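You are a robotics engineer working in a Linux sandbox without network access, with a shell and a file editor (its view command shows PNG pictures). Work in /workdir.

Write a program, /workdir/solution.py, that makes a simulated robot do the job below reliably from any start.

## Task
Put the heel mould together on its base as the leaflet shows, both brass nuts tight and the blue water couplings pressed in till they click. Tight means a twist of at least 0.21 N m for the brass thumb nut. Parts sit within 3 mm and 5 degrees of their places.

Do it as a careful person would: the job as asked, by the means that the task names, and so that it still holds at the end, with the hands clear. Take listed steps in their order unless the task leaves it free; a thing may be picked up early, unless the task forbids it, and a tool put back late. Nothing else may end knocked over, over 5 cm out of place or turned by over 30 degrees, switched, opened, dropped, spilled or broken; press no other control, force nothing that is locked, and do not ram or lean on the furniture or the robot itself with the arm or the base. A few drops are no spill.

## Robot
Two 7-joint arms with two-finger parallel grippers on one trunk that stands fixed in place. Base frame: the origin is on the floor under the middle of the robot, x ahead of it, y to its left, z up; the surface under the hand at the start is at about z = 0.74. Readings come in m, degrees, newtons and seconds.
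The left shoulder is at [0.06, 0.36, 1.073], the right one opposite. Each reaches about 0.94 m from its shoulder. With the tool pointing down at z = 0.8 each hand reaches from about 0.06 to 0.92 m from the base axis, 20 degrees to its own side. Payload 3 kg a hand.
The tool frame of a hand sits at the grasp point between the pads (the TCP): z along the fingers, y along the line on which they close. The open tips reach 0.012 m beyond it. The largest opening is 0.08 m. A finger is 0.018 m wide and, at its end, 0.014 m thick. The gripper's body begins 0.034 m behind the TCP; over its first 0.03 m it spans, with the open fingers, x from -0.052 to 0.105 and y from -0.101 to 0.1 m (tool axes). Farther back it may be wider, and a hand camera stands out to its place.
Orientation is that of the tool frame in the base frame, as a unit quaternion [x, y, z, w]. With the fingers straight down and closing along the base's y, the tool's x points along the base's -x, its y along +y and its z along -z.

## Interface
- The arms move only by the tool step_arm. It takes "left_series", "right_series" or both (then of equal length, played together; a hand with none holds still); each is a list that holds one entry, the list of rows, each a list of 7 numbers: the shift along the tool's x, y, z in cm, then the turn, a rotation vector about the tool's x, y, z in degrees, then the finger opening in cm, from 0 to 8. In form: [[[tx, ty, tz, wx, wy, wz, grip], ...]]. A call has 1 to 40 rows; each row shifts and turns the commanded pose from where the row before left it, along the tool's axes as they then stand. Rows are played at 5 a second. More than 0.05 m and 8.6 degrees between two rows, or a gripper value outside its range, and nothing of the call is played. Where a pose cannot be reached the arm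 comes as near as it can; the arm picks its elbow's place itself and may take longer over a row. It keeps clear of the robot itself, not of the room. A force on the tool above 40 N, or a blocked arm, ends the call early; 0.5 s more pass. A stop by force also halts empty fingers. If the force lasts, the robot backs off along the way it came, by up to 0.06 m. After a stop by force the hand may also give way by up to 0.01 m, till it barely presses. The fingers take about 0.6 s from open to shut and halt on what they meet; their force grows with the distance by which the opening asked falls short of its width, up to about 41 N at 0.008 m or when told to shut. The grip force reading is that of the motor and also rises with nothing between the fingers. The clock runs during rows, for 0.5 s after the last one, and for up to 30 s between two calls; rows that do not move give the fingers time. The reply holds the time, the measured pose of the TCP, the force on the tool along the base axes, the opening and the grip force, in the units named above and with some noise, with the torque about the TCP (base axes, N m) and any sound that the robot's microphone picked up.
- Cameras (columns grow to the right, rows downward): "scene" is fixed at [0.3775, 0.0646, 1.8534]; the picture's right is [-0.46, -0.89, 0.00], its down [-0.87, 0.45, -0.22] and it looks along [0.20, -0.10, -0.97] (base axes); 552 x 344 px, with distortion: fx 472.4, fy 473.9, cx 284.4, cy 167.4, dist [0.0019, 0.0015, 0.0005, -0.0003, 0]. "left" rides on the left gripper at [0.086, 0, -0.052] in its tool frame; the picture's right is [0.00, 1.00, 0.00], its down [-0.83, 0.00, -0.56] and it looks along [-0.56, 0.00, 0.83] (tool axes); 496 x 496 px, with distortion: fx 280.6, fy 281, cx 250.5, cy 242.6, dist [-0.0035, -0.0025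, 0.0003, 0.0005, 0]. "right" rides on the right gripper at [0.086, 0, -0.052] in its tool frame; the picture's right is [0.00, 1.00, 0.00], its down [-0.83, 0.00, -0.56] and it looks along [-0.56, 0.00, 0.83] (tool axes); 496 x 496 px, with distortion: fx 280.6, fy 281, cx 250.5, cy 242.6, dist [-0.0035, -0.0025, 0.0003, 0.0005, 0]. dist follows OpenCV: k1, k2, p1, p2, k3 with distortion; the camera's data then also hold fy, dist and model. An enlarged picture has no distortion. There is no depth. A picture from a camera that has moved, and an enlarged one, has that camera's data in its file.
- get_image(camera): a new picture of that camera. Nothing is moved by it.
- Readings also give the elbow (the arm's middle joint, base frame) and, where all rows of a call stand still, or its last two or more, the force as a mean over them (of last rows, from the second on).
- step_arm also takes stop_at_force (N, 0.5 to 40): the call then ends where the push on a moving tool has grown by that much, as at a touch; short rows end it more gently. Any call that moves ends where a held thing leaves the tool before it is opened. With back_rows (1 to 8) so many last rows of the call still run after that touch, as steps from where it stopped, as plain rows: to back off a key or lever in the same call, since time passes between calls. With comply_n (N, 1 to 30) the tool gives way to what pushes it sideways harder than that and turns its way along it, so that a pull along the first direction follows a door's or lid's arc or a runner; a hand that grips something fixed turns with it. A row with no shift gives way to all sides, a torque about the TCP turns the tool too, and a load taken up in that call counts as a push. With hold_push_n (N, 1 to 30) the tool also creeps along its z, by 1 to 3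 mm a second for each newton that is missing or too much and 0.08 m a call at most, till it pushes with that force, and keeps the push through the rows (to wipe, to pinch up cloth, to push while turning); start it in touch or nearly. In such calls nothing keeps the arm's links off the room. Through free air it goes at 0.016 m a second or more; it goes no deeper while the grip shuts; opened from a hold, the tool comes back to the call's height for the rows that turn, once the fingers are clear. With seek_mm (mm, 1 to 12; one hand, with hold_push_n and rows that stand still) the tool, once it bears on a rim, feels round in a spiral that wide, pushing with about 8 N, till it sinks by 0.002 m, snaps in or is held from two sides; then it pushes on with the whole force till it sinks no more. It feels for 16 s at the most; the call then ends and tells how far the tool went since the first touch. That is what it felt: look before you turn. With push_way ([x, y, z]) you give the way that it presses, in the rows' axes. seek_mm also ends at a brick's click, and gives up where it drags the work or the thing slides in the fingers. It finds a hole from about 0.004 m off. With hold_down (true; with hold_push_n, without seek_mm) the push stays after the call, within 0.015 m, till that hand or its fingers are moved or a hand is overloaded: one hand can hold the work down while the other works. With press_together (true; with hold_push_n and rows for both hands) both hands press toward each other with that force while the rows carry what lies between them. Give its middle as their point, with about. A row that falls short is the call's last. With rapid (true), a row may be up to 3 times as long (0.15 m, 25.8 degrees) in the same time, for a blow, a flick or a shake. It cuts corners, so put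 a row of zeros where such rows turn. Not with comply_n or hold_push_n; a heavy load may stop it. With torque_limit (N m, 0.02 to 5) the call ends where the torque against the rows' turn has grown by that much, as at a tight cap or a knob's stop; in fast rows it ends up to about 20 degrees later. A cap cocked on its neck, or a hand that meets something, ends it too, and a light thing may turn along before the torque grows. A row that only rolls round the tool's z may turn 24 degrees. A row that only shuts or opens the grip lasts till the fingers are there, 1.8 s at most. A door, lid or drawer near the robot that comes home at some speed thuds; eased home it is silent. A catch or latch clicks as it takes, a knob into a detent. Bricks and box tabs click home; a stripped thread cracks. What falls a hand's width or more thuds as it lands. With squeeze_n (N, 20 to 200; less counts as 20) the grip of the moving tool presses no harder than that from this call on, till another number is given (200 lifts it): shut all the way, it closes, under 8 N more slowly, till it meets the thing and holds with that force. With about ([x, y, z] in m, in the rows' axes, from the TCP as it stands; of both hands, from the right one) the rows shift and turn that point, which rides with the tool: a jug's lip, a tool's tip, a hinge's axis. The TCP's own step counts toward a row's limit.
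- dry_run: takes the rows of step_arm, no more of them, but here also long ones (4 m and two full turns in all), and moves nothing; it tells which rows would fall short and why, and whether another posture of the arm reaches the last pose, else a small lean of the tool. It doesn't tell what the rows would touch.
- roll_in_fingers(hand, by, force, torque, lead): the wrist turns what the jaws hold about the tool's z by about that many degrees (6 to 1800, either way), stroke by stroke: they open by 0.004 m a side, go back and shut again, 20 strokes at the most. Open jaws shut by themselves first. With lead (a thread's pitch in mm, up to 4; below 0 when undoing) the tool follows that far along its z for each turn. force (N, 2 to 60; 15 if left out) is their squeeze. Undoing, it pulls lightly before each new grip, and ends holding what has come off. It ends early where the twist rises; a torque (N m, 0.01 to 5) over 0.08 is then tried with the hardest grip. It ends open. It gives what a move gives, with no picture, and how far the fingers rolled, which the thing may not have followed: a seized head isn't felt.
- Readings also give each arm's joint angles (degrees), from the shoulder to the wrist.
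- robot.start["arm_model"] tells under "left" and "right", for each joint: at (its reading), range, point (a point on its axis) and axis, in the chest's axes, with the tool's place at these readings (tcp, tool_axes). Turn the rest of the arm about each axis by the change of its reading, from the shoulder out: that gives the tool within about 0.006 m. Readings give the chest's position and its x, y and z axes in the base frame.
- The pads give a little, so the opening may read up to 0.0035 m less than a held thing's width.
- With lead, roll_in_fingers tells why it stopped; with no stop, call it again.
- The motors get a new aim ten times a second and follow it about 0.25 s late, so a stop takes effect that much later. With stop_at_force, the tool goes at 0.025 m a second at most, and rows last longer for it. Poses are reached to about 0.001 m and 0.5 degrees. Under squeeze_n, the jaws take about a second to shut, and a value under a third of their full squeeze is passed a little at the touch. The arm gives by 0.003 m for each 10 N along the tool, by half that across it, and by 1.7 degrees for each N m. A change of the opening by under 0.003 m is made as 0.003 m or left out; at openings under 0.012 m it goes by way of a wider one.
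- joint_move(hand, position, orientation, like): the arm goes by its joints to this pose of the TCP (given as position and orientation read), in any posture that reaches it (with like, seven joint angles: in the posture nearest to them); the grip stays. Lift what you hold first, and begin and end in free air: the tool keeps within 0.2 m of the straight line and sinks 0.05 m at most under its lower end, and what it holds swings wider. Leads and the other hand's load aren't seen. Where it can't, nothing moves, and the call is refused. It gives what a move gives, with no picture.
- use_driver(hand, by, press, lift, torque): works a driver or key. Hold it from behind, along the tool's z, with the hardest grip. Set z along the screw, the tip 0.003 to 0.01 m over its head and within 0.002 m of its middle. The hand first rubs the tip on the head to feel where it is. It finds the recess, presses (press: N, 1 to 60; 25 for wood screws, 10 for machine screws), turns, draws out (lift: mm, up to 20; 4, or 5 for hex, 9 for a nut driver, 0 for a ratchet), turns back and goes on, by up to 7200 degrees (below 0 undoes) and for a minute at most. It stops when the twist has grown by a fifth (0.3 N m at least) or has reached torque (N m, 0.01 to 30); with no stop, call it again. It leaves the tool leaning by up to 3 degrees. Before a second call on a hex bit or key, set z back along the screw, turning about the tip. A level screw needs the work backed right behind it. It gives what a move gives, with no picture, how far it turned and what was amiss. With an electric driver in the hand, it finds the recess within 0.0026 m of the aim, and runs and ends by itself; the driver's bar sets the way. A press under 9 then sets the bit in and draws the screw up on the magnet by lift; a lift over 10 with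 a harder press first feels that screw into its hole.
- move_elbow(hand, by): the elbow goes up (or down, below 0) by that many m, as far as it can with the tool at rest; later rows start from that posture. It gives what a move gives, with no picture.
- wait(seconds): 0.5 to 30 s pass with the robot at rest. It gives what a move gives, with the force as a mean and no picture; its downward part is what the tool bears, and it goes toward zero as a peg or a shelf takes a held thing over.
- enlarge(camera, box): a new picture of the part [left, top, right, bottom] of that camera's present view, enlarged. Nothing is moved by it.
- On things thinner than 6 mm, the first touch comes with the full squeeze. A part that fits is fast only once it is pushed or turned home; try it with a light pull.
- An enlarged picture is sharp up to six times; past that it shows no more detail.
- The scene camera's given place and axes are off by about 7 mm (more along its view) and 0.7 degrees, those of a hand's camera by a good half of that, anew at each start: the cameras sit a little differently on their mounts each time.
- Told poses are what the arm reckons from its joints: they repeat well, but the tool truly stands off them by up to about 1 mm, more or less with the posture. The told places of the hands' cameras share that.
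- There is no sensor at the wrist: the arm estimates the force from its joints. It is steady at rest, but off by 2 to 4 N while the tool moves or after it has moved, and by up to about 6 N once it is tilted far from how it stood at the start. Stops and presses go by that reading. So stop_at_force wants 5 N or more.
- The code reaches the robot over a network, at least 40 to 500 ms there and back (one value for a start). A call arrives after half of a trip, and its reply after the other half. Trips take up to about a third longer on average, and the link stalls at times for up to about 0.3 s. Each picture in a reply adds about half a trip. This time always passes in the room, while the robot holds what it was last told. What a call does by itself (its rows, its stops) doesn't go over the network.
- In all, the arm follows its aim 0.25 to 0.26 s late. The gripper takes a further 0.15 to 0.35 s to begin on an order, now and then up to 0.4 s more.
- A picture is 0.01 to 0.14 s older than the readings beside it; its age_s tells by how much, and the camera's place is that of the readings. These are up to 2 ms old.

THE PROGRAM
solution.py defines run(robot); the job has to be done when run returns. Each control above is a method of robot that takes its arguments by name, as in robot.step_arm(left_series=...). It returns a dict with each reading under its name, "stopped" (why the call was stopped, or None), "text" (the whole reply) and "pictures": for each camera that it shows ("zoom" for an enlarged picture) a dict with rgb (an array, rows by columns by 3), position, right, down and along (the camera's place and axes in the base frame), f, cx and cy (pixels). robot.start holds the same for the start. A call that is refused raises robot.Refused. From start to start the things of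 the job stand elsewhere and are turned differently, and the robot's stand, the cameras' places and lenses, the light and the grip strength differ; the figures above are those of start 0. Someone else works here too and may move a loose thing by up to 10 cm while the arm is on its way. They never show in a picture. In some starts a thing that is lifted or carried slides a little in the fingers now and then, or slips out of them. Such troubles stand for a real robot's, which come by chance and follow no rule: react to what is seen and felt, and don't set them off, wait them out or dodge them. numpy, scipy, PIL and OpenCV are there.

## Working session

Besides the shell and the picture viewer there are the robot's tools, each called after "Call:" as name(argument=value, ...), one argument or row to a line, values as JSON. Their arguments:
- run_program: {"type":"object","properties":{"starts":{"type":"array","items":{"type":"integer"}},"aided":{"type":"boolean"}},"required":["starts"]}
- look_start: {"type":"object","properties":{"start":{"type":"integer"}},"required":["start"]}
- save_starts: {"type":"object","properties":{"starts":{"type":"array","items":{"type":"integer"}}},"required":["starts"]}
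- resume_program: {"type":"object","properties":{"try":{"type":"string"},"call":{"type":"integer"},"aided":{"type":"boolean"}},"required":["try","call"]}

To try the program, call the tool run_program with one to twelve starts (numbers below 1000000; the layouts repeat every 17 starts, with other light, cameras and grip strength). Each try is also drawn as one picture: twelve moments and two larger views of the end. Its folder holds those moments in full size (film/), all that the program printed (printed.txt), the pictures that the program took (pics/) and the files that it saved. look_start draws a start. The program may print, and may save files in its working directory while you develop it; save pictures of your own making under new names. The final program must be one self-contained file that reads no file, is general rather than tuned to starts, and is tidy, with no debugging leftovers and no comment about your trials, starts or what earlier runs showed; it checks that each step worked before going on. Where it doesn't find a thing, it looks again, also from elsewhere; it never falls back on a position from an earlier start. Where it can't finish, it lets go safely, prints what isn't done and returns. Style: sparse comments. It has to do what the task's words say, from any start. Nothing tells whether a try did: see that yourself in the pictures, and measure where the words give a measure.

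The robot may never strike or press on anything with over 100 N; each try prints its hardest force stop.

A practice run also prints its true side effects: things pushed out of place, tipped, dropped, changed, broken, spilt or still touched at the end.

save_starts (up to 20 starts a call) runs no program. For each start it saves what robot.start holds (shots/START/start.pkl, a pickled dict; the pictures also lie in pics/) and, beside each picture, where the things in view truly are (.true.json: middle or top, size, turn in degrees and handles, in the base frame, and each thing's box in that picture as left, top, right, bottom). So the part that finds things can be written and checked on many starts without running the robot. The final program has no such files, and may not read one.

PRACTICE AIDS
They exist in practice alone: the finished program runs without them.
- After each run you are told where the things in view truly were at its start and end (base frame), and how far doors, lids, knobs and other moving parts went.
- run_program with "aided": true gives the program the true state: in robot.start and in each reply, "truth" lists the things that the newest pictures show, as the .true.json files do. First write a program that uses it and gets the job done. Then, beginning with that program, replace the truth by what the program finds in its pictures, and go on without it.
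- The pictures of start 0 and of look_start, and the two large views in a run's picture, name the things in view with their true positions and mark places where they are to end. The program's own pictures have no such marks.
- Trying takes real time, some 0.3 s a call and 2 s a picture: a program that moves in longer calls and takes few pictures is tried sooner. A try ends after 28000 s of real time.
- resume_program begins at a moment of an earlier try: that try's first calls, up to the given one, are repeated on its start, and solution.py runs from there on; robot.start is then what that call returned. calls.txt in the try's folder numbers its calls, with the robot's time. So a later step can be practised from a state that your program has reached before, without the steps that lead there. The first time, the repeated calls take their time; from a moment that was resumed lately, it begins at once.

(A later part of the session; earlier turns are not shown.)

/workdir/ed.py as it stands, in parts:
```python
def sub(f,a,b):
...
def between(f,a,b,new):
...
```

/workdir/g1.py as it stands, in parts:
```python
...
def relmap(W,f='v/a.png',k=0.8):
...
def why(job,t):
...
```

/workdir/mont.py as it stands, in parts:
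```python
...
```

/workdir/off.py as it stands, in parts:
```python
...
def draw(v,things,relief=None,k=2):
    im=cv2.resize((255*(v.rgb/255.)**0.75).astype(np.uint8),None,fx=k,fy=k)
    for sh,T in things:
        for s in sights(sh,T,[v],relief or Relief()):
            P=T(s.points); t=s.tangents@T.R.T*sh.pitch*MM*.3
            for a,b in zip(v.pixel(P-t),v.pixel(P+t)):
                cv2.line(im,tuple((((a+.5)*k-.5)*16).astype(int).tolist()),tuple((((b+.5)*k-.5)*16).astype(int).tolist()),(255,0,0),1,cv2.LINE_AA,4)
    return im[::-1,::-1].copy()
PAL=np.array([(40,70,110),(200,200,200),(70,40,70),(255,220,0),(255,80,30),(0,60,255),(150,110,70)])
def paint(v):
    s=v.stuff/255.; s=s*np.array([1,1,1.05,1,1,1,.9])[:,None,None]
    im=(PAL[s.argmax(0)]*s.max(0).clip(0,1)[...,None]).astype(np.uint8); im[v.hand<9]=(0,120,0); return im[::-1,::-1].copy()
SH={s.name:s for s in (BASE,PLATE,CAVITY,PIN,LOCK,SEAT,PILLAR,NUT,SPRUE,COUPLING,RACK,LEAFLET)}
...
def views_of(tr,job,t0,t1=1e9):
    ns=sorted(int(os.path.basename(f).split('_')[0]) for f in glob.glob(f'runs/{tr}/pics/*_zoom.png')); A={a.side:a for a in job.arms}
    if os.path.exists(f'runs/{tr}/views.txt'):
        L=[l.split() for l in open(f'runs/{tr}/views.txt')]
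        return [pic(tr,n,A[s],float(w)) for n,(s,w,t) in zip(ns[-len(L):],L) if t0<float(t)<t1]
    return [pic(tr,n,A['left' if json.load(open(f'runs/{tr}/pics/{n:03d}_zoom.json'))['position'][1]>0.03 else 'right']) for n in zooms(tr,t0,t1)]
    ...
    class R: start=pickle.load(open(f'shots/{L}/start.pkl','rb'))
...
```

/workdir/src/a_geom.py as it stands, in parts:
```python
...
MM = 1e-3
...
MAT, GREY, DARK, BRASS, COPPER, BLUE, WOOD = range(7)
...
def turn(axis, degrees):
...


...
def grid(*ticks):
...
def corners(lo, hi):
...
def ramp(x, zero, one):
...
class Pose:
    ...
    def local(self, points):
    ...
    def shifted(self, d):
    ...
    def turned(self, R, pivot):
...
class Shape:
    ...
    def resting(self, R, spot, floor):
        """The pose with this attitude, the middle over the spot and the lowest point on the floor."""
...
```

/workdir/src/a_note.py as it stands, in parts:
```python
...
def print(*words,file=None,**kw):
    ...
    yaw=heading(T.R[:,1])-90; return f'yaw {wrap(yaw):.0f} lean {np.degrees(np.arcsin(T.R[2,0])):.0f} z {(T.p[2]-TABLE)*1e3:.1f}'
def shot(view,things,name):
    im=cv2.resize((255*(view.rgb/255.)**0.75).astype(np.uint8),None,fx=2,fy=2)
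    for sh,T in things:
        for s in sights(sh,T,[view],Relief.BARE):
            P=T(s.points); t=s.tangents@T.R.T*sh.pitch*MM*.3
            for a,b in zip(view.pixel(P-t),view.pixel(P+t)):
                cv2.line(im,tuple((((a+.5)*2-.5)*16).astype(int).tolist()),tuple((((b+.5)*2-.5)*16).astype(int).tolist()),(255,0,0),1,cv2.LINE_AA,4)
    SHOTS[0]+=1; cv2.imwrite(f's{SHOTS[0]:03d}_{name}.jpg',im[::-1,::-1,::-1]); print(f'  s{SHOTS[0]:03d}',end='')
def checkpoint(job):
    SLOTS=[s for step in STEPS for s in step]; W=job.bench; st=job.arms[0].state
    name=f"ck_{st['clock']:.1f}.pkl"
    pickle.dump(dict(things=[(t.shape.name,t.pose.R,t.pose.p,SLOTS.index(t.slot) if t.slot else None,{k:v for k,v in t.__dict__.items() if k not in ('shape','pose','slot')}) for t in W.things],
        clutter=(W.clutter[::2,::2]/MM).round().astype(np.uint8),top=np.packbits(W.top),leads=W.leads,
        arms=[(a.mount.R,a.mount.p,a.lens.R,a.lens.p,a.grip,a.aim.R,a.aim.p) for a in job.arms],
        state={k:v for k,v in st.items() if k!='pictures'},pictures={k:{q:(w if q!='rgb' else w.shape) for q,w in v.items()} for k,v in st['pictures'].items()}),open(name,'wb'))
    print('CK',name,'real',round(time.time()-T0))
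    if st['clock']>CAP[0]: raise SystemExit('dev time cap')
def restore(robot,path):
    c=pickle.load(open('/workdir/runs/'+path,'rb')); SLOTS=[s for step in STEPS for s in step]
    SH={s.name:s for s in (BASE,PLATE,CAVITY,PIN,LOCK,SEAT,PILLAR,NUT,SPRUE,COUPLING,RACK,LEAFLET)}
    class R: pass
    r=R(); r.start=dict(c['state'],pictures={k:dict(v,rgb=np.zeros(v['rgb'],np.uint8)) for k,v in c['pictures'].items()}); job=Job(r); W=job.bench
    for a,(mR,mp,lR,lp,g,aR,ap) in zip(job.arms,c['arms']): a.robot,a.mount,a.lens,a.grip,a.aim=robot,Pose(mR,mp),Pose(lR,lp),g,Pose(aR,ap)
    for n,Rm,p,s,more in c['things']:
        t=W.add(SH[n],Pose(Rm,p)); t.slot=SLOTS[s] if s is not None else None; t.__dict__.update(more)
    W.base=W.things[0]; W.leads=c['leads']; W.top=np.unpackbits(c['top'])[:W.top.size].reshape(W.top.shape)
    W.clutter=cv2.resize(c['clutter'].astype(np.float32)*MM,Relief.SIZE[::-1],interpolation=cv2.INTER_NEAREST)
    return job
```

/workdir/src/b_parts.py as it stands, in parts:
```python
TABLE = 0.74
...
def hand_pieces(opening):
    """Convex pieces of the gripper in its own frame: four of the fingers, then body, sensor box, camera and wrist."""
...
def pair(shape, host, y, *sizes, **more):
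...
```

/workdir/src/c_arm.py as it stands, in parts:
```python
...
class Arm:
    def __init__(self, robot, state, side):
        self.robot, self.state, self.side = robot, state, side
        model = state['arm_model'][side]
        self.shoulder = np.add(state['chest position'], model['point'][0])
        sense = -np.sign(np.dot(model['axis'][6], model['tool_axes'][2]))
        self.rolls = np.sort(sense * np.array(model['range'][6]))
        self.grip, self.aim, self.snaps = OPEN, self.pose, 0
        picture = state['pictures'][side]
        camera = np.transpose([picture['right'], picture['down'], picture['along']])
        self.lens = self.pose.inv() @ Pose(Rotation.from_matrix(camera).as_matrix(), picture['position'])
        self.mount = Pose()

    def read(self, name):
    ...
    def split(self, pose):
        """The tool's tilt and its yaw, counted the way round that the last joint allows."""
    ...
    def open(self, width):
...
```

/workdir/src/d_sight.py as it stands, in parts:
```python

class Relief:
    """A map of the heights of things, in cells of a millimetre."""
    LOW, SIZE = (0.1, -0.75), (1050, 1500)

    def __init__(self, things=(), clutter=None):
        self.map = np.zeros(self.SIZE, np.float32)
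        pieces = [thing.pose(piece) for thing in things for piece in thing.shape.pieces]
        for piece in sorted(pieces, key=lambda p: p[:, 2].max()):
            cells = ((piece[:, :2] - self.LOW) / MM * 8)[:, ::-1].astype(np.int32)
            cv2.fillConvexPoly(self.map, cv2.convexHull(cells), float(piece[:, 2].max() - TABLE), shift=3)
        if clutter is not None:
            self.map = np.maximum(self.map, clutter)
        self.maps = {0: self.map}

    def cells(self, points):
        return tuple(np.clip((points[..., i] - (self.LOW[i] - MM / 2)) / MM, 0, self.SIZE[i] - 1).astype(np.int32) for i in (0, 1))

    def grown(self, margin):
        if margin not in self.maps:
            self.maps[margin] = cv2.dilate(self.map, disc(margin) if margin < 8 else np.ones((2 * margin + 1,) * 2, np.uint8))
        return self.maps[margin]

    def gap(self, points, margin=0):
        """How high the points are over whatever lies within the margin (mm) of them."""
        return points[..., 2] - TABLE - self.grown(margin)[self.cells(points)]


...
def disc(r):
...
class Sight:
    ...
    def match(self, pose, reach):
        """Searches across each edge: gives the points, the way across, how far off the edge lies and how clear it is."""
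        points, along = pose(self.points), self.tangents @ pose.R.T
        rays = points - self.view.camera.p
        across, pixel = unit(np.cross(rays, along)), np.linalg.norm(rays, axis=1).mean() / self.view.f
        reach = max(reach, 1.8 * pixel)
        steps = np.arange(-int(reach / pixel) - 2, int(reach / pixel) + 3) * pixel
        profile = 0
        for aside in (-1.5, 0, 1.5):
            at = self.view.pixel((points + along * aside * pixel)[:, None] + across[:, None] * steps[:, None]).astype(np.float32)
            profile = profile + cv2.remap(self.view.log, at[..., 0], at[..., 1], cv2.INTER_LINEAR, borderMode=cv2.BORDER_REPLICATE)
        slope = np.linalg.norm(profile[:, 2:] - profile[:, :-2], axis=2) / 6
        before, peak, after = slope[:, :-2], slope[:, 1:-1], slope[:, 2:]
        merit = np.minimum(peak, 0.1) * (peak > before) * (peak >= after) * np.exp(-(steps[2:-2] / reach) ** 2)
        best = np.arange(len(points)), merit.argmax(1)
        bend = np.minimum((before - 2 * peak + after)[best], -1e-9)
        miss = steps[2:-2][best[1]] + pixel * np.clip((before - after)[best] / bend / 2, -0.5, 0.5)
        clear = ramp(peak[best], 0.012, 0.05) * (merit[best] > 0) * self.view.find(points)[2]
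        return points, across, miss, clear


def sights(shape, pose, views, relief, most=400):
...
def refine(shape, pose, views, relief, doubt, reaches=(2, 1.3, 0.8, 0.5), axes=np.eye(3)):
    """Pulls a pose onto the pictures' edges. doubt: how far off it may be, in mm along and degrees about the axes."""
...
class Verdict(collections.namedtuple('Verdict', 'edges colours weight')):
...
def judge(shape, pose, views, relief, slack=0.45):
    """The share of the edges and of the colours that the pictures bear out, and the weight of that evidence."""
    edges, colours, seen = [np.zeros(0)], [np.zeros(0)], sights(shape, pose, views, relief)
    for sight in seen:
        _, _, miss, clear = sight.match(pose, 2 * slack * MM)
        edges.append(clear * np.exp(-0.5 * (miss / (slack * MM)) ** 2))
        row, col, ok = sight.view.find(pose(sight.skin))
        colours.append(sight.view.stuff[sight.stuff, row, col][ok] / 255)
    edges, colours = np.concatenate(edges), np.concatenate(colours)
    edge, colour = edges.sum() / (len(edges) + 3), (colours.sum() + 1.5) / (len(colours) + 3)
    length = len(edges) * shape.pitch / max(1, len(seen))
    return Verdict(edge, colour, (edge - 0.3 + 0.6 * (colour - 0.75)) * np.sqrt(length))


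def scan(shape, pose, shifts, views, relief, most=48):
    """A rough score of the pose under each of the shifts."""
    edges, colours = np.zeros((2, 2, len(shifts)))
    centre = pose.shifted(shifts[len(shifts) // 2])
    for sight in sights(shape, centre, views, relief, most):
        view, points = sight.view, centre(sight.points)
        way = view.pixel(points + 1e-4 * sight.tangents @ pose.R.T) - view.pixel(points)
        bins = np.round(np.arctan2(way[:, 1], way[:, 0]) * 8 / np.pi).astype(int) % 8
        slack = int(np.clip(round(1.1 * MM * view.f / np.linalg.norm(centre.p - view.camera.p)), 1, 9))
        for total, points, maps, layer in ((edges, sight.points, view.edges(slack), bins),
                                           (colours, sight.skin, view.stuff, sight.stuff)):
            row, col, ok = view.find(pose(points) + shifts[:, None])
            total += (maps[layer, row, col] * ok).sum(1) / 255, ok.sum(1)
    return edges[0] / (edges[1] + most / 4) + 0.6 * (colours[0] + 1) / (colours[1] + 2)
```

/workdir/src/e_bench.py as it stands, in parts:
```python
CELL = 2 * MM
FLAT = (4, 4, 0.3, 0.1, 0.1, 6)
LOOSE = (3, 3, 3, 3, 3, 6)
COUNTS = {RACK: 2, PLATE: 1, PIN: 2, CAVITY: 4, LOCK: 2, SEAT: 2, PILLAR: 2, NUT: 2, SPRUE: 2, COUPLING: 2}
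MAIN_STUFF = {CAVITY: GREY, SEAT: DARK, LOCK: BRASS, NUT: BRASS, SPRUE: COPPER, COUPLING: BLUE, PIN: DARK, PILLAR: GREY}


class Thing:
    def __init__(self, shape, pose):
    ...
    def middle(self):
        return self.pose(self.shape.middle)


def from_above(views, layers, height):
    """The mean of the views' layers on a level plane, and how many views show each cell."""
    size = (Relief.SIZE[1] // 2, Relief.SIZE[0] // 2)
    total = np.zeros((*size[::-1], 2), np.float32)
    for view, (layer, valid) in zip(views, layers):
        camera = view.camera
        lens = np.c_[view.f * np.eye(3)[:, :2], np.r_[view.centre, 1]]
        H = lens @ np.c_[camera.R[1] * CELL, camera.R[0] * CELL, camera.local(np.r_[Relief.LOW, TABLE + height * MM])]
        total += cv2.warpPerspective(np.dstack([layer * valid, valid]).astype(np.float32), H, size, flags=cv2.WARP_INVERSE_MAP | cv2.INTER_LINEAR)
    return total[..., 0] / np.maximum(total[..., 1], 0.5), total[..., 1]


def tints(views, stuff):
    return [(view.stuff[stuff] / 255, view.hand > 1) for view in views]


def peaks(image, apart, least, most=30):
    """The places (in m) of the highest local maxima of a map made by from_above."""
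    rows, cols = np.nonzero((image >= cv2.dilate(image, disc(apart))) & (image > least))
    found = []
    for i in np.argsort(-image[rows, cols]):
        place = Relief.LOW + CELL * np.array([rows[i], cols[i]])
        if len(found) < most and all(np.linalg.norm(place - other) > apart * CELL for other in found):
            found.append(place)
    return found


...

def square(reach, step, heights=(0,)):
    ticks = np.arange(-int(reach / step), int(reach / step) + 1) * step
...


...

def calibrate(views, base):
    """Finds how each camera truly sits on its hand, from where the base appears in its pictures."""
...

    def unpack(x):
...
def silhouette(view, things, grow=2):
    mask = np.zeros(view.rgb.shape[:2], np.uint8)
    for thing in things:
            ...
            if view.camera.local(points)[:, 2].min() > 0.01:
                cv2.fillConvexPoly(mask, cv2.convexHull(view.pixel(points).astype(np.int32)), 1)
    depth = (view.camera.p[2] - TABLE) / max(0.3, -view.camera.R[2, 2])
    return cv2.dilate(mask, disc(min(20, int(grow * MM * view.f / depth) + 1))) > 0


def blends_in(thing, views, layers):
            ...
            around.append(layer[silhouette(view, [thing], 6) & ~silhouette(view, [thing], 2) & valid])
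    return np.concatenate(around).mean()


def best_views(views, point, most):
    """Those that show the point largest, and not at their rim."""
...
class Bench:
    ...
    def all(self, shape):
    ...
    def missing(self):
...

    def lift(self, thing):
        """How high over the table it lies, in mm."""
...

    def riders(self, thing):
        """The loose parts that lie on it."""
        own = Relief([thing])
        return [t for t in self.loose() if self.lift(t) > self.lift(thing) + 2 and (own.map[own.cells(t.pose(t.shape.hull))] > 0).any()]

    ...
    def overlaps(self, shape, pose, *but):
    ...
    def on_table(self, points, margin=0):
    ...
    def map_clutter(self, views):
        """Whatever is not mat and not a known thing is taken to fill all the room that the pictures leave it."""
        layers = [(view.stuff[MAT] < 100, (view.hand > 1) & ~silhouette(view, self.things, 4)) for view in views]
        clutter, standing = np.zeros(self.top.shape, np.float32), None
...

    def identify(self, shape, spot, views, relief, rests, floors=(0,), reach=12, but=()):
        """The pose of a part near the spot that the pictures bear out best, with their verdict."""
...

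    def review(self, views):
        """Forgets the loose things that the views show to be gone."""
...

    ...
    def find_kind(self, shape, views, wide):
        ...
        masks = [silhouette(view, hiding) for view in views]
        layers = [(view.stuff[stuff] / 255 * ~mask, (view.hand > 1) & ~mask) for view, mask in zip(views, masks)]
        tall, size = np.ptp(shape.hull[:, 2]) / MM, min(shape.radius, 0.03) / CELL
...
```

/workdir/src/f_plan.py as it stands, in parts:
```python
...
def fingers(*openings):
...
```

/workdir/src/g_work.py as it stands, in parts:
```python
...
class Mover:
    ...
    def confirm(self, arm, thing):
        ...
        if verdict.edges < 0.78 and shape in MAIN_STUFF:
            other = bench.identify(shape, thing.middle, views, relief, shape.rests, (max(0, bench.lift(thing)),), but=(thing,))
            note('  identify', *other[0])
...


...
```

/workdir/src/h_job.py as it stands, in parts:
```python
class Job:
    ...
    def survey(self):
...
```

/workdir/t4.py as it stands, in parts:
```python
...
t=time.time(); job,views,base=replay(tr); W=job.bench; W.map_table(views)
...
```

View /workdir/v/a.png

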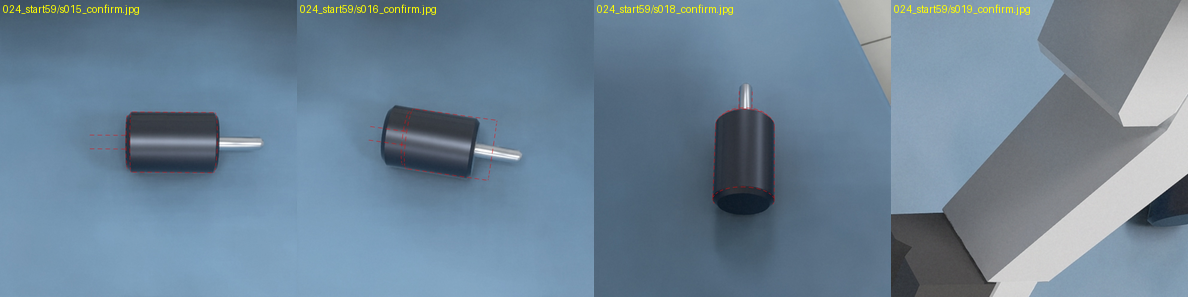

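```bash
cd /workdir; cat > /tmp/a.py <<'E'
exec(open('off.py').read())
for tr in sorted(os.listdir('runs')):
    if not tr.startswith(('024','020')): continue
    fs=sorted(glob.glob(f'runs/{tr}/pics/*_zoom.png'))[2:42 if tr[:3]=='024' else 38]; h=len(fs)//2; s=tr
    for part in (fs[:h],fs[h:]):
        M=[];B=[];G=[]
        for f in part:
            r,g,b=cv2.split(np.log(cv2.GaussianBlur(np.array(Image.open(f).convert('RGB')).astype(np.float32),(0,0),.8)[::3,::3]+6)); w,c=r-g,b-g
            m=(w<-.1)&(c>.02)&(g>3.5)
            if m.mean()>.25: M.append((np.median(w[m]),np.median(c[m]),np.exp(np.median(g[m]))))
            bl=(c+.45*w>np.median((c+.45*w)[m])+.2)&(g>3.7)&(w<-.1); B+=list(zip(w[bl],c[bl]))
        M=np.array(M); s+=f' | mat {np.median(M,0).round(2)} sd {M.std(0).round(2)[:2]} blue {(np.median(B,0)-np.median(M,0)[:2]).round(2) if B else None}'
    print(s)
E
python3 /tmp/a.py
```

```text
020_start52 | mat [-0.24  0.18 90.2 ] sd [0.01 0.01] blue [-0.19  0.42] | mat [-0.26  0.2  99.6 ] sd [0.01 0.01] blue [-0.22  0.42]
020_start55 | mat [-0.31  0.26 89.22] sd [0.01 0.01] blue [-0.21  0.42] | mat [-0.35  0.27 83.35] sd [0.01 0.01] blue [-0.25  0.44]
020_start56 | mat [ -0.29   0.2  111.53] sd [0.01 0.01] blue [-0.2   0.42] | mat [-0.33  0.24 97.11] sd [0.01 0.01] blue [-0.23  0.43]
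020_start57 | mat [ -0.3    0.19 104.91] sd [0.01 0.01] blue [-0.21  0.42] | mat [ -0.29   0.19 104.46] sd [0.01 0.01] blue [-0.21  0.42]
024_start58 | mat [ -0.29   0.19 100.63] sd [0.01 0.01] blue [-0.21  0.43] | mat [ -0.25   0.18 100.66] sd [0.01 0.01] blue [-0.23  0.44]
024_start59 | mat [ -0.29   0.2  107.36] sd [0.01 0.01] blue [-0.22  0.43] | mat [ -0.25   0.19 108.67] sd [0.01 0.01] blue [-0.22  0.43]
024_start60 | mat [ -0.3    0.25 112.89] sd [0.01 0.01] blue [-0.2   0.42] | mat [ -0.29   0.23 116.85] sd [0.01 0.01] blue [-0.21  0.42]
024_start61 | mat [-0.33  0.22 95.61] sd [0.01 0.01] blue [-0.2   0.42] | mat [ -0.31   0.18 107.51] sd [0.01 0.01] blue [-0.23  0.43]
024_start62 | mat [ -0.26   0.18 151.41] sd [0.01 0.01] blue [-0.16  0.39] | mat [ -0.26   0.17 108.59] sd [0.01 0.01] blue [-0.24  0.44]
024_start63 | mat [-0.26  0.17 99.76] sd [0.01 0.  ] blue [-0.18  0.42] | mat [ -0.28   0.16 107.92] sd [0.01 0.01] blue [-0.22  0.43]
024_start64 | mat [ -0.31   0.19 103.97] sd [0.01 0.01] blue [-0.18  0.41] | mat [ -0.31   0.22 104.68] sd [0.01 0.01] blue [-0.25  0.44]
024_start66 | mat [ -0.27   0.22 100.7 ] sd [0.01 0.01] blue [-0.21  0.42] | mat [-0.33  0.28 98.81] sd [0.01 0.01] blue [-0.23  0.43]
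024_start69 | mat [-0.3   0.21 91.19] sd [0.01 0.01] blue [-0.21  0.43] | mat [-0.28  0.24 92.57] sd [0.01 0.01] blue [-0.21  0.42]
024_start70 | mat [ -0.25   0.16 104.99] sd [0.01 0.01] blue [-0.21  0.42] | mat [ -0.25   0.15 101.1 ] sd [0.01 0.01] blue [-0.22  0.42]
```

```bash
cd /workdir; cp -r src src_v5; ls runs/024_start63/pics | head -8; cat ed.py; cat > /tmp/e.py <<'E'
from ed import *
between('d_sight.py','def materials(rgb):','    blue = ramp(','''def shades(rgb):
    """Brightness, redness and blueness, as logarithms."""
    r, g, b = cv2.split(np.log(rgb.astype(np.float32) + 6))
    return g, r - g, b - g


def colour_cast(rgb):
    """How a camera tints its pictures, judged by the mat."""
    _, warm, cold = shades(rgb)
    mat = (warm < -0.12) & (cold > 0.05)
    return (np.median(warm[mat]) + 0.29, np.median(cold[mat]) - 0.21) if mat.mean() > 0.02 else (0.0, 0.0)


def materials(rgb, cast):
    """For each pixel, how well its colour suits each kind of stuff."""
    g, warm, cold = shades(rgb)
    warm, cold = warm - cast[0], cold - cast[1]
    hue, strength = np.degrees(np.arctan2(-cold, warm)), np.hypot(warm, cold)
''')
E
sed -n 1,20p ed.py >/dev/null
```

```text
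000_left.json
000_left.png
000_right.json
000_right.png
000_scene.json
000_scene.png
006_zoom.json
006_zoom.png
def sub(f,a,b):
    f='/workdir/src/'+f; s=open(f).read(); assert s.count(a)==1,(f,a,s.count(a)); open(f,'w').write(s.replace(a,b))
def between(f,a,b,new):
    f='/workdir/src/'+f; s=open(f).read(); assert s.count(a)==1,(f,a); i=s.index(a); j=s.index(b,i+1) if b else len(s); open(f,'w').write(s[:i]+new+s[j:])
```

```bash
cd /workdir; cat > /tmp/e.py <<'E'
from ed import *
between('d_sight.py','def materials(rgb):','RAY = ','''def shades(rgb):
    """Brightness, redness and blueness, as logarithms."""
    r, g, b = cv2.split(np.log(rgb.astype(np.float32) + 6))
    return g, r - g, b - g


def colour_cast(rgb):
    """How a camera tints its pictures, judged by the mat."""
    _, warm, cold = shades(rgb)
    mat = (warm < -0.12) & (cold > 0.05)
    return (np.median(warm[mat]) + 0.29, np.median(cold[mat]) - 0.21) if mat.mean() > 0.02 else (0.0, 0.0)


def materials(rgb, cast):
    """For each pixel, how well its colour suits each kind of stuff."""
    g, warm, cold = shades(rgb)
    warm, cold = warm - cast[0], cold - cast[1]
    hue, strength = np.degrees(np.arctan2(-cold, warm)), np.hypot(warm, cold)
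    blue = ramp(cold + 0.45 * warm, 0.2, 0.3) * ramp(warm, -0.08, -0.18)
    mat = ramp(warm, -0.08, -0.15) * ramp(cold, 0.02, 0.08) * (1 - blue)
    grey = ramp(np.abs(warm), 0.16, 0.09) * ramp(np.abs(cold - 0.05), 0.32, 0.2)
    usual = np.median(g[mat > 0.5]) if (mat > 0.5).sum() > 500 else np.log(90)
    dark = np.maximum(grey * ramp(g - usual, 0.35, 0.0), ramp(g - usual, -0.5, -0.8) * ramp(cold, -0.25, -0.1) * (1 - blue))
    mat *= ramp(g - usual, -1.15, -0.85)
    brass = ramp(hue, 56, 64) * ramp(hue, 140, 120) * ramp(strength, 0.12, 0.3)
    copper = ramp(hue, 54, 46) * ramp(hue, -10, 8) * ramp(strength, 0.1, 0.22)
    wood = ramp(hue, 38, 46) * ramp(hue, 72, 64) * ramp(strength, 0.12, 0.22)
    return (np.stack([mat, grey, dark, brass, copper, blue, wood]) * 255).astype(np.uint8)


class View:
    """A picture of a hand camera, with what is needed to match models to it. stuff and hand are maps of half its size."""
    LOG = 8000

    def __init__(self, picture, arm):
        self.arm, rgb = arm, picture['rgb'].astype(np.float32)
        axes = np.transpose([picture['right'], picture['down'], picture['along']])
        self.told = Pose(Rotation.from_matrix(axes).as_matrix(), picture['position'])
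        self.f, self.centre = picture['f'], np.array([picture['cx'], picture['cy']])
        self.size = np.array(rgb.shape[1::-1])
        log = cv2.GaussianBlur(np.log(rgb + 14), (0, 0), 1.0)
        self.log = (log * self.LOG).astype(np.uint16)
        gx, gy = cv2.Sobel(log, cv2.CV_32F, 1, 0) / 8, cv2.Sobel(log, cv2.CV_32F, 0, 1) / 8
        a, b = (gy * gy - gx * gx).sum(2), (-2 * gx * gy).sum(2)
        self.edge_way = (np.round(np.arctan2(b, a) * 128 / np.pi) % 256).astype(np.uint8)
        self.edge_strength = (255 * ramp(np.sqrt(np.hypot(a, b)), 0.02, 0.07)).astype(np.uint8)
        self.stuff = materials(cv2.resize(cv2.GaussianBlur(rgb, (0, 0), 0.6), (self.size + 1) // 2, interpolation=cv2.INTER_AREA), arm.cast)
        self.hand = np.full(self.stuff.shape[1:], 9, np.float32)
        for piece in hand_pieces(arm.width)[:5]:
            self.cover((arm.lens @ arm.mount).local(piece))

    def cover(self, piece):
        """Notes that a convex piece, given in the camera's frame, hides what lies behind it."""
        front = np.maximum(piece, (-9, -9, 0.02))
        pixels = self.centre + self.f * (front[:, None, :2] + corners((-1.5, -1.5), (1.5, 1.5)) * MM) / front[:, None, 2:]
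        hull = cv2.convexHull((pixels / 2).reshape(-1, 2).astype(np.int32))
        self.hand = np.minimum(self.hand, cv2.fillConvexPoly(np.full_like(self.hand, 9), hull, float(front[:, 2].mean())))

    @property
    def camera(self):
        return self.told @ self.arm.mount

    def pixel(self, points, camera=None):
        q = (camera or self.camera).local(points)
        return self.centre + self.f * q[..., :2] / np.maximum(q[..., 2:], 0.01)

    def find(self, points):
        """The points' rows and columns, and which of them are in the picture and not behind the fingers."""
        q = self.camera.local(points).astype(np.float32)
        scale = self.f / np.maximum(q[..., 2], 0.01)
        col, row = ((q[..., i] * scale + (self.centre[i] + 0.5)).astype(np.int32) for i in (0, 1))
        seen = (col > 3) & (row > 3) & (col < self.size[0] - 4) & (row < self.size[1] - 4)
        row, col = row * seen, col * seen
        return row, col, seen & (q[..., 2] < self.hand[row // 2, col // 2])

    @functools.lru_cache(12)
    def edges(self, slack):
        """For eight directions, how strong an edge runs that way within so many pixels."""
        maps, brush = [], disc(slack) if slack < 5 else np.ones((2 * slack - 1,) * 2, np.uint8)
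        for way in range(0, 256, 32):
            share = (255 * ramp(np.cos((np.arange(256) - way) * np.pi / 128), 0.5, 0.85)).astype(np.uint8)
            maps.append(cv2.dilate(cv2.multiply(cv2.LUT(self.edge_way, share), self.edge_strength, scale=1 / 255), brush))
        return np.stack(maps)


''')
sub('d_sight.py','''            profile = profile + cv2.remap(self.view.log, at[..., 0], at[..., 1], cv2.INTER_LINEAR, borderMode=cv2.BORDER_REPLICATE)
''','''            profile += cv2.remap(self.view.log, at[..., 0], at[..., 1], cv2.INTER_LINEAR, borderMode=cv2.BORDER_REPLICATE) / View.LOG
''')
sub('d_sight.py','sight.view.stuff[sight.stuff, row, col][ok]','sight.view.stuff[sight.stuff, row // 2, col // 2][ok]')
between('d_sight.py','def scan(',None,'''def scan(shape, pose, shifts, views, relief, most=48, slack=1.1):
    """A rough score of the pose under each of the shifts."""
    edges, colours = np.zeros((2, 2, len(shifts)))
    centre = pose.shifted(shifts.mean(0))
    for sight in sights(shape, centre, views, relief, most):
        view, points = sight.view, centre(sight.points)
        way = view.pixel(points + 1e-4 * sight.tangents @ pose.R.T) - view.pixel(points)
        bins = np.round(np.arctan2(way[:, 1], way[:, 0]) * 8 / np.pi).astype(int) % 8
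        pixels = int(np.clip(round(slack * MM * view.f / np.linalg.norm(centre(shape.middle) - view.camera.p)), 1, 12))
        for total, points, maps, layer, size in ((edges, sight.points, view.edges(pixels), bins, 1),
                                                 (colours, sight.skin, view.stuff, sight.stuff, 2)):
            row, col, ok = view.find(pose(points) + shifts[:, None])
            total += (maps[layer, row // size, col // size] * ok).sum(1) / 255, ok.sum(1)
    return edges[0] / (edges[1] + most / 4) + 0.6 * (colours[0] + 1) / (colours[1] + 2)


def square(reach, step, heights=(0,)):
    ticks = np.arange(-int(reach / step), int(reach / step) + 1) * step
    return grid(ticks, ticks, heights) * MM


def ranked(shape, poses, shifts, views, relief, most=48, slack=1.1):
    """Each pose under its best shift, with its score; the best first."""
    scores = [scan(shape, pose, shifts, views, relief, most, slack) for pose in poses]
    return sorted(((score.max(), pose.shifted(shifts[score.argmax()])) for score, pose in zip(scores, poses)), key=lambda pair: -pair[0])


def settle(shape, pose, views, relief, reach=6, turns=(0,), doubt=FLAT):
    """A search about a rough pose, then a fine fit."""
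    poses = [pose.turned(turn(Z, degrees), pose(shape.middle)) for degrees in turns]
    best = ranked(shape, poses, square(reach, 1.5 if reach < 10 else 2), views, relief, 48 if shape.radius < 0.06 else 150)
    return refine(shape, best[0][1], views, relief, doubt)


def hunt(shape, rests, spot, views, relief, reach, floors=(0,), tilted=False):
    """Likely poses near a spot, found from coarse to fine. floors: how high over the table its lowest point may be, in mm."""
    grain, raised = 4 if tilted else 2, max(floors) > 0
    step, poses = np.degrees(2.25 * grain * MM / shape.radius), []
    for rest in rests:
        slant = np.hypot(*rest[2, :2])
        span, apart = (360 if slant > 0.1 else shape.period, step) if shape.period else (360, step / max(slant, 0.01))
        poses += [shape.resting(turn(Z, yaw) @ rest, spot, TABLE) for yaw in np.arange(0, span, apart)]
    relief, found = Relief.BARE if raised else relief, []
    for score, pose in ranked(shape, poses, square(reach, grain, floors), views, relief, slack=0.55 * grain):
        if score > 0.7 and len(found) < 3 * grain - 2 and all(shape.apart(pose, other)[1] > 1.5 * step for other in found):
            found.append(pose)
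    while grain > 1:
        grain, step, better = grain / 2, step / 3, []
        shifts = square(2 * grain, grain, np.arange(-2, 3) * grain if raised else (0,))
        for pose in found:
            axes = [Z] * (shape.period or abs(pose.R[2, 2]) < 0.99) + [X, Y] * tilted
            turns = [np.eye(3)] + [turn(axis, k * step) for axis in axes for k in (1, -1)]
            better += ranked(shape, [pose.turned(R, pose(shape.middle)) for R in turns], shifts, views, relief, slack=0.7 * grain)[:1]
        found = [pose for _, pose in sorted(better, key=lambda pair: -pair[0])[:int(2 * grain)]]
    return found
''')
sub('d_sight.py','''[Z] * (shape.period or abs(pose.R[2, 2]) < 0.99)''','''[Z] * bool(shape.period or abs(pose.R[2, 2]) < 0.99)''')
sub('d_sight.py','''

class Relief:''','''

FLAT = (4, 4, 0.3, 0.1, 0.1, 6)
LOOSE = (3, 3, 3, 3, 3, 6)


class Relief:''')
sub('e_bench.py','''FLAT = (4, 4, 0.3, 0.1, 0.1, 6)
LOOSE = (3, 3, 3, 3, 3, 6)
''','')
between('e_bench.py','def square(','def calibrate(','')
sub('c_arm.py','''        self.mount = Pose()
''','''        self.mount, self.cast = Pose(), colour_cast(picture['rgb'])
''')
between('e_bench.py','def from_above(','def peaks(','''def from_above(views, layers, height):
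    """The mean of the views' layers on a level plane, and how many views show each cell."""
    size = (Relief.SIZE[1] // 2, Relief.SIZE[0] // 2)
    total = np.zeros((*size[::-1], 2), np.float32)
    for view, (layer, valid) in zip(views, layers):
        camera = view.camera
        lens = np.c_[view.f / 2 * np.eye(3)[:, :2], np.r_[(view.centre - 0.5) / 2, 1]]
        H = lens @ np.c_[camera.R[1] * CELL, camera.R[0] * CELL, camera.local(np.r_[Relief.LOW, TABLE + height * MM])]
        both = np.dstack([layer * valid / 255, valid]).astype(np.float32)
        total += cv2.warpPerspective(both, H, size, flags=cv2.WARP_INVERSE_MAP | cv2.INTER_LINEAR)
    return total[..., 0] / np.maximum(total[..., 1], 0.5), total[..., 1]


def tints(views, stuff):
    return [(view.stuff[stuff], view.hand > 1) for view in views]


''')
sub('e_bench.py',"    mask = np.zeros(view.rgb.shape[:2], np.uint8)","    mask = np.zeros(view.hand.shape, np.uint8)")
sub('e_bench.py',"cv2.convexHull(view.pixel(points).astype(np.int32)), 1)","cv2.convexHull((view.pixel(points) / 2).astype(np.int32)), 1)")
sub('e_bench.py',"disc(min(20, int(grow * MM * view.f / depth) + 1))) > 0","disc(min(10, int(grow * MM * view.f / depth / 2) + 1))) > 0")
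sub('e_bench.py',"    return np.concatenate(around).mean()","    return np.concatenate(around).mean() / 255")
sub('e_bench.py',"layers = [(view.stuff[MAT] < 100, (view.hand","layers = [(np.uint8(255) * (view.stuff[MAT] < 100), (view.hand")
sub('e_bench.py',"(view.stuff[stuff] / 255 * ~mask, (view.hand","(view.stuff[stuff] * ~mask, (view.hand")
between('e_bench.py','    def identify(','    def review(','''    def identify(self, shape, spot, views, relief, rests, floors=(0,), reach=12, tilted=False, but=()):
        """The pose of a part near the spot that the pictures bear out best, with their verdict."""
        views, tries = best_views(views, np.r_[spot[:2], TABLE + 0.015 + max(floors) * MM], 4), []
        for pose in hunt(shape, rests, spot, views[:3], relief, reach * max(1, shape.radius / 0.025), floors, tilted) if views else ():
            raised = tilted or height_of(shape, pose) > 2
            pose = refine(shape, pose, views, relief, LOOSE if raised else FLAT)
            if self.on_table(pose(shape.middle), 8) and height_of(shape, pose) > -2 and not self.overlaps(shape, pose, *but):
                verdict, odd = judge(shape, pose, views, relief, 0.6), abs(pose.R[2, 2] - shape.rests[0][2, 2]) > 0.1
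                tries.append((verdict._replace(weight=verdict.weight - 0.5 * (odd + raised + tilted)), pose))
        return max(tries, key=lambda t: t[0].weight, default=(Verdict(0, 0, -9), None))

''')
between('e_bench.py','    def lift(self','    def riders(','')
sub('e_bench.py','''def from_above(''','''def height_of(shape, pose):
    """How high over the table its lowest point is, in mm."""
    return (pose(shape.hull)[:, 2].min() - TABLE) / MM


def from_above(''')
sub('e_bench.py','''        return self.pose(self.shape.middle)
''','''        return self.pose(self.shape.middle)

    @property
    def height(self):
        return height_of(self.shape, self.pose)
''')
sub('e_bench.py',"self.lift(t) > self.lift(thing) + 2","t.height > thing.height + 2")
sub('g_work.py',"bench.lift(thing)","thing.height")
sub('a_note.py',"im=cv2.resize((255*(view.rgb/255.)**0.75)","im=cv2.resize((255*(rgb_of(view)/255.)**0.75)")
sub('a_note.py',"def shot(","def rgb_of(view): return np.clip(np.exp(view.log/View.LOG)-14,0,255)\ndef shot(")
sub('a_note.py',"a.aim.R,a.aim.p) for","a.aim.R,a.aim.p,a.cast) for")
sub('a_note.py',"for a,(mR,mp,lR,lp,g,aR,ap) in zip(job.arms,c['arms']): a.robot,","for a,(mR,mp,lR,lp,g,aR,ap,*cast) in zip(job.arms,c['arms']): a.cast=cast[0] if cast else (0,0); a.robot,")
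E
python3 /tmp/e.py; sed -i 's/v.rgb\/255/rgb_of(v)\/255/; s/    return im\[::-1,::-1\].copy()$/    return im[::-1,::-1].copy()/' off.py
python3 - <<'E'
s=open('/workdir/off.py').read()
s=s.replace("im[v.hand<9]=(0,120,0); return im[::-1,::-1].copy()","im[v.hand<9]=(0,120,0); return cv2.resize(im[::-1,::-1],None,fx=2,fy=2)")
s=s.replace("A={a.side:a for a in job.arms}\n    Ls=","A={a.side:a for a in job.arms}\n    for a in job.arms: a.cast=colour_cast(np.array(Image.open(f'runs/{tr}/pics/000_{a.side}.png').convert('RGB')))\n    Ls=")
open('/workdir/off.py','w').write(s)
E
(python3 t4.py 024_start63 coupling & python3 t4.py 024_start66 coupling; wait)
```

```text
12 024_start63 40 35s 471MB missing [] unmatched [] weak [] hunches []
found water coupling [ 0.5242 -0.4088  0.7483] 89 0.65 0.9 6.18 0.0 False
found water coupling [ 0.8032 -0.0416  0.7485] 90 0.56 0.87 4.82 0.0 False
15 024_start66 40 38s 473MB missing [] unmatched [] weak [] hunches []
found water coupling [0.4949 0.2889 0.7484] 89 0.61 0.91 5.81 0.0 False
found water coupling [ 0.405  -0.225   0.7769] 178 0.69 0.88 5.57 0.0 True
```

```bash
cd /workdir; cat > /tmp/e.py <<'E'
from ed import *
between('e_bench.py','    cells, scores = grid(range(-half','def calibrate(','''    cells = grid(range(-half, half + 1), range(-half, half + 1), [0]) * 2
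    best, best_yaw = np.zeros((2, *tint.shape), np.float32)
    for yaw in yaws:
        out = (np.abs(cells @ turn(Z, yaw))[:, :2] - (width / 2, length / 2)).max(1).reshape(2 * half + 1, -1)
        inner, halo = (out < 0) / (out < 0).sum(), ((out > 2) & (out < 16)) / ((out > 2) & (out < 16)).sum()
        score = cv2.filter2D(tint - 0.3 * mat, -1, inner - halo)
        best_yaw[score > best], best = yaw, np.maximum(score, best)
    return [Pose(turn(Z, best_yaw[tuple(np.round((p - Relief.LOW) / CELL).astype(int))]), (*p, TABLE)) for p in peaks(best, 30, 0.4, most)]


''')
E
python3 /tmp/e.py; python3 - <<'E'
import resource,time
t=time.time()
exec(open('/workdir/off.py').read()); print(resource.getrusage(0).ru_maxrss//1024,time.time()-t)
E
python3 -m cProfile -s cumtime t4.py 024_start58 | cut -c1-150 | head -40 | grep -v 'built-in\|^$'; cat > e30.py <<'E'
def run(robot):
    job = Job(robot)
    job.survey(); checkpoint(job); builtins.print('missing',[s.name for s in job.bench.missing()])
E
cat build.sh
```

```text
98 0.3785135746002197
7 024_start58 40 35s 283MB missing [] unmatched [] weak [] hunches []
         9324495 function calls (9307272 primitive calls) in 35.955 seconds
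   Ordered by: cumulative time
   ncalls  tottime  percall  cumtime  percall filename:lineno(function)
        1    0.000    0.000   35.957   35.957 t4.py:1(<module>)
        1    0.001    0.001   29.561   29.561 e_bench.py:232(find)
        7    0.012    0.002   22.476    3.211 e_bench.py:253(find_kind)
      334    0.010    0.000   21.881    0.066 d_sight.py:237(ranked)
     5363    2.722    0.001   21.840    0.004 d_sight.py:216(scan)
       84    0.005    0.000   19.488    0.232 e_bench.py:211(identify)
     5719    0.050    0.000   18.297    0.003 d_sight.py:175(sights)
       82    0.014    0.000   17.933    0.219 d_sight.py:250(hunt)
    14848    0.490    0.000   17.803    0.001 d_sight.py:132(__init__)
    29696    4.467    0.000   15.661    0.001 d_sight.py:135(exposed)
    29852    1.894    0.000    7.530    0.000 a_geom.py:186(inside)
        2    0.001    0.001    7.018    3.509 e_bench.py:178(find_large)
       72    0.001    0.000    6.053    0.084 d_sight.py:243(settle)
    77250    2.212    0.000    4.324    0.000 d_sight.py:107(find)
   397654    4.122    0.000    4.122    0.000 {method 'reduce' of 'numpy.ufunc' objects}
       29    0.187    0.006    3.478    0.120 e_bench.py:27(from_above)
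    61926    2.966    0.000    3.332    0.000 a_geom.py:187(within)
     1084    3.153    0.003    3.153    0.003 {warpPerspective}
      180    0.069    0.000    2.865    0.016 d_sight.py:181(refine)
        3    0.143    0.048    2.601    0.867 e_bench.py:55(slabs)
        1    0.002    0.002    2.593    2.593 e_bench.py:69(calibrate)
    68139    0.032    0.000    2.450    0.000 {method 'all' of 'numpy.ndarray' objects}
    68991    0.018    0.000    2.419    0.000 _methods.py:66(_all)
      176    0.010    0.000    2.075    0.012 d_sight.py:202(judge)
        1    0.003    0.003    1.846    1.846 <string>:51(replay)
    29756    0.908    0.000    1.731    0.000 d_sight.py:29(gap)
      145    1.643    0.011    1.643    0.011 {filter2D}
   270039    1.473    0.000    1.505    0.000 a_geom.py:86(local)
    83495    0.361    0.000    1.203    0.000 a_geom.py:18(unit)
        1    0.005    0.005    1.165    1.165 e_bench.py:200(map_clutter)
      588    0.128    0.000    1.119    0.002 e_bench.py:107(silhouette)
       42    0.002    0.000    1.066    0.025 <string>:42(pic)
    86744    0.531    0.000    1.044    0.000 d_sight.py:103(pixel)
#!/bin/bash
cat src/[a-y]_*.py "$@" > solution.py
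```

```bash
cd /workdir; ./build.sh e30.py
```

```text
(no output)
```

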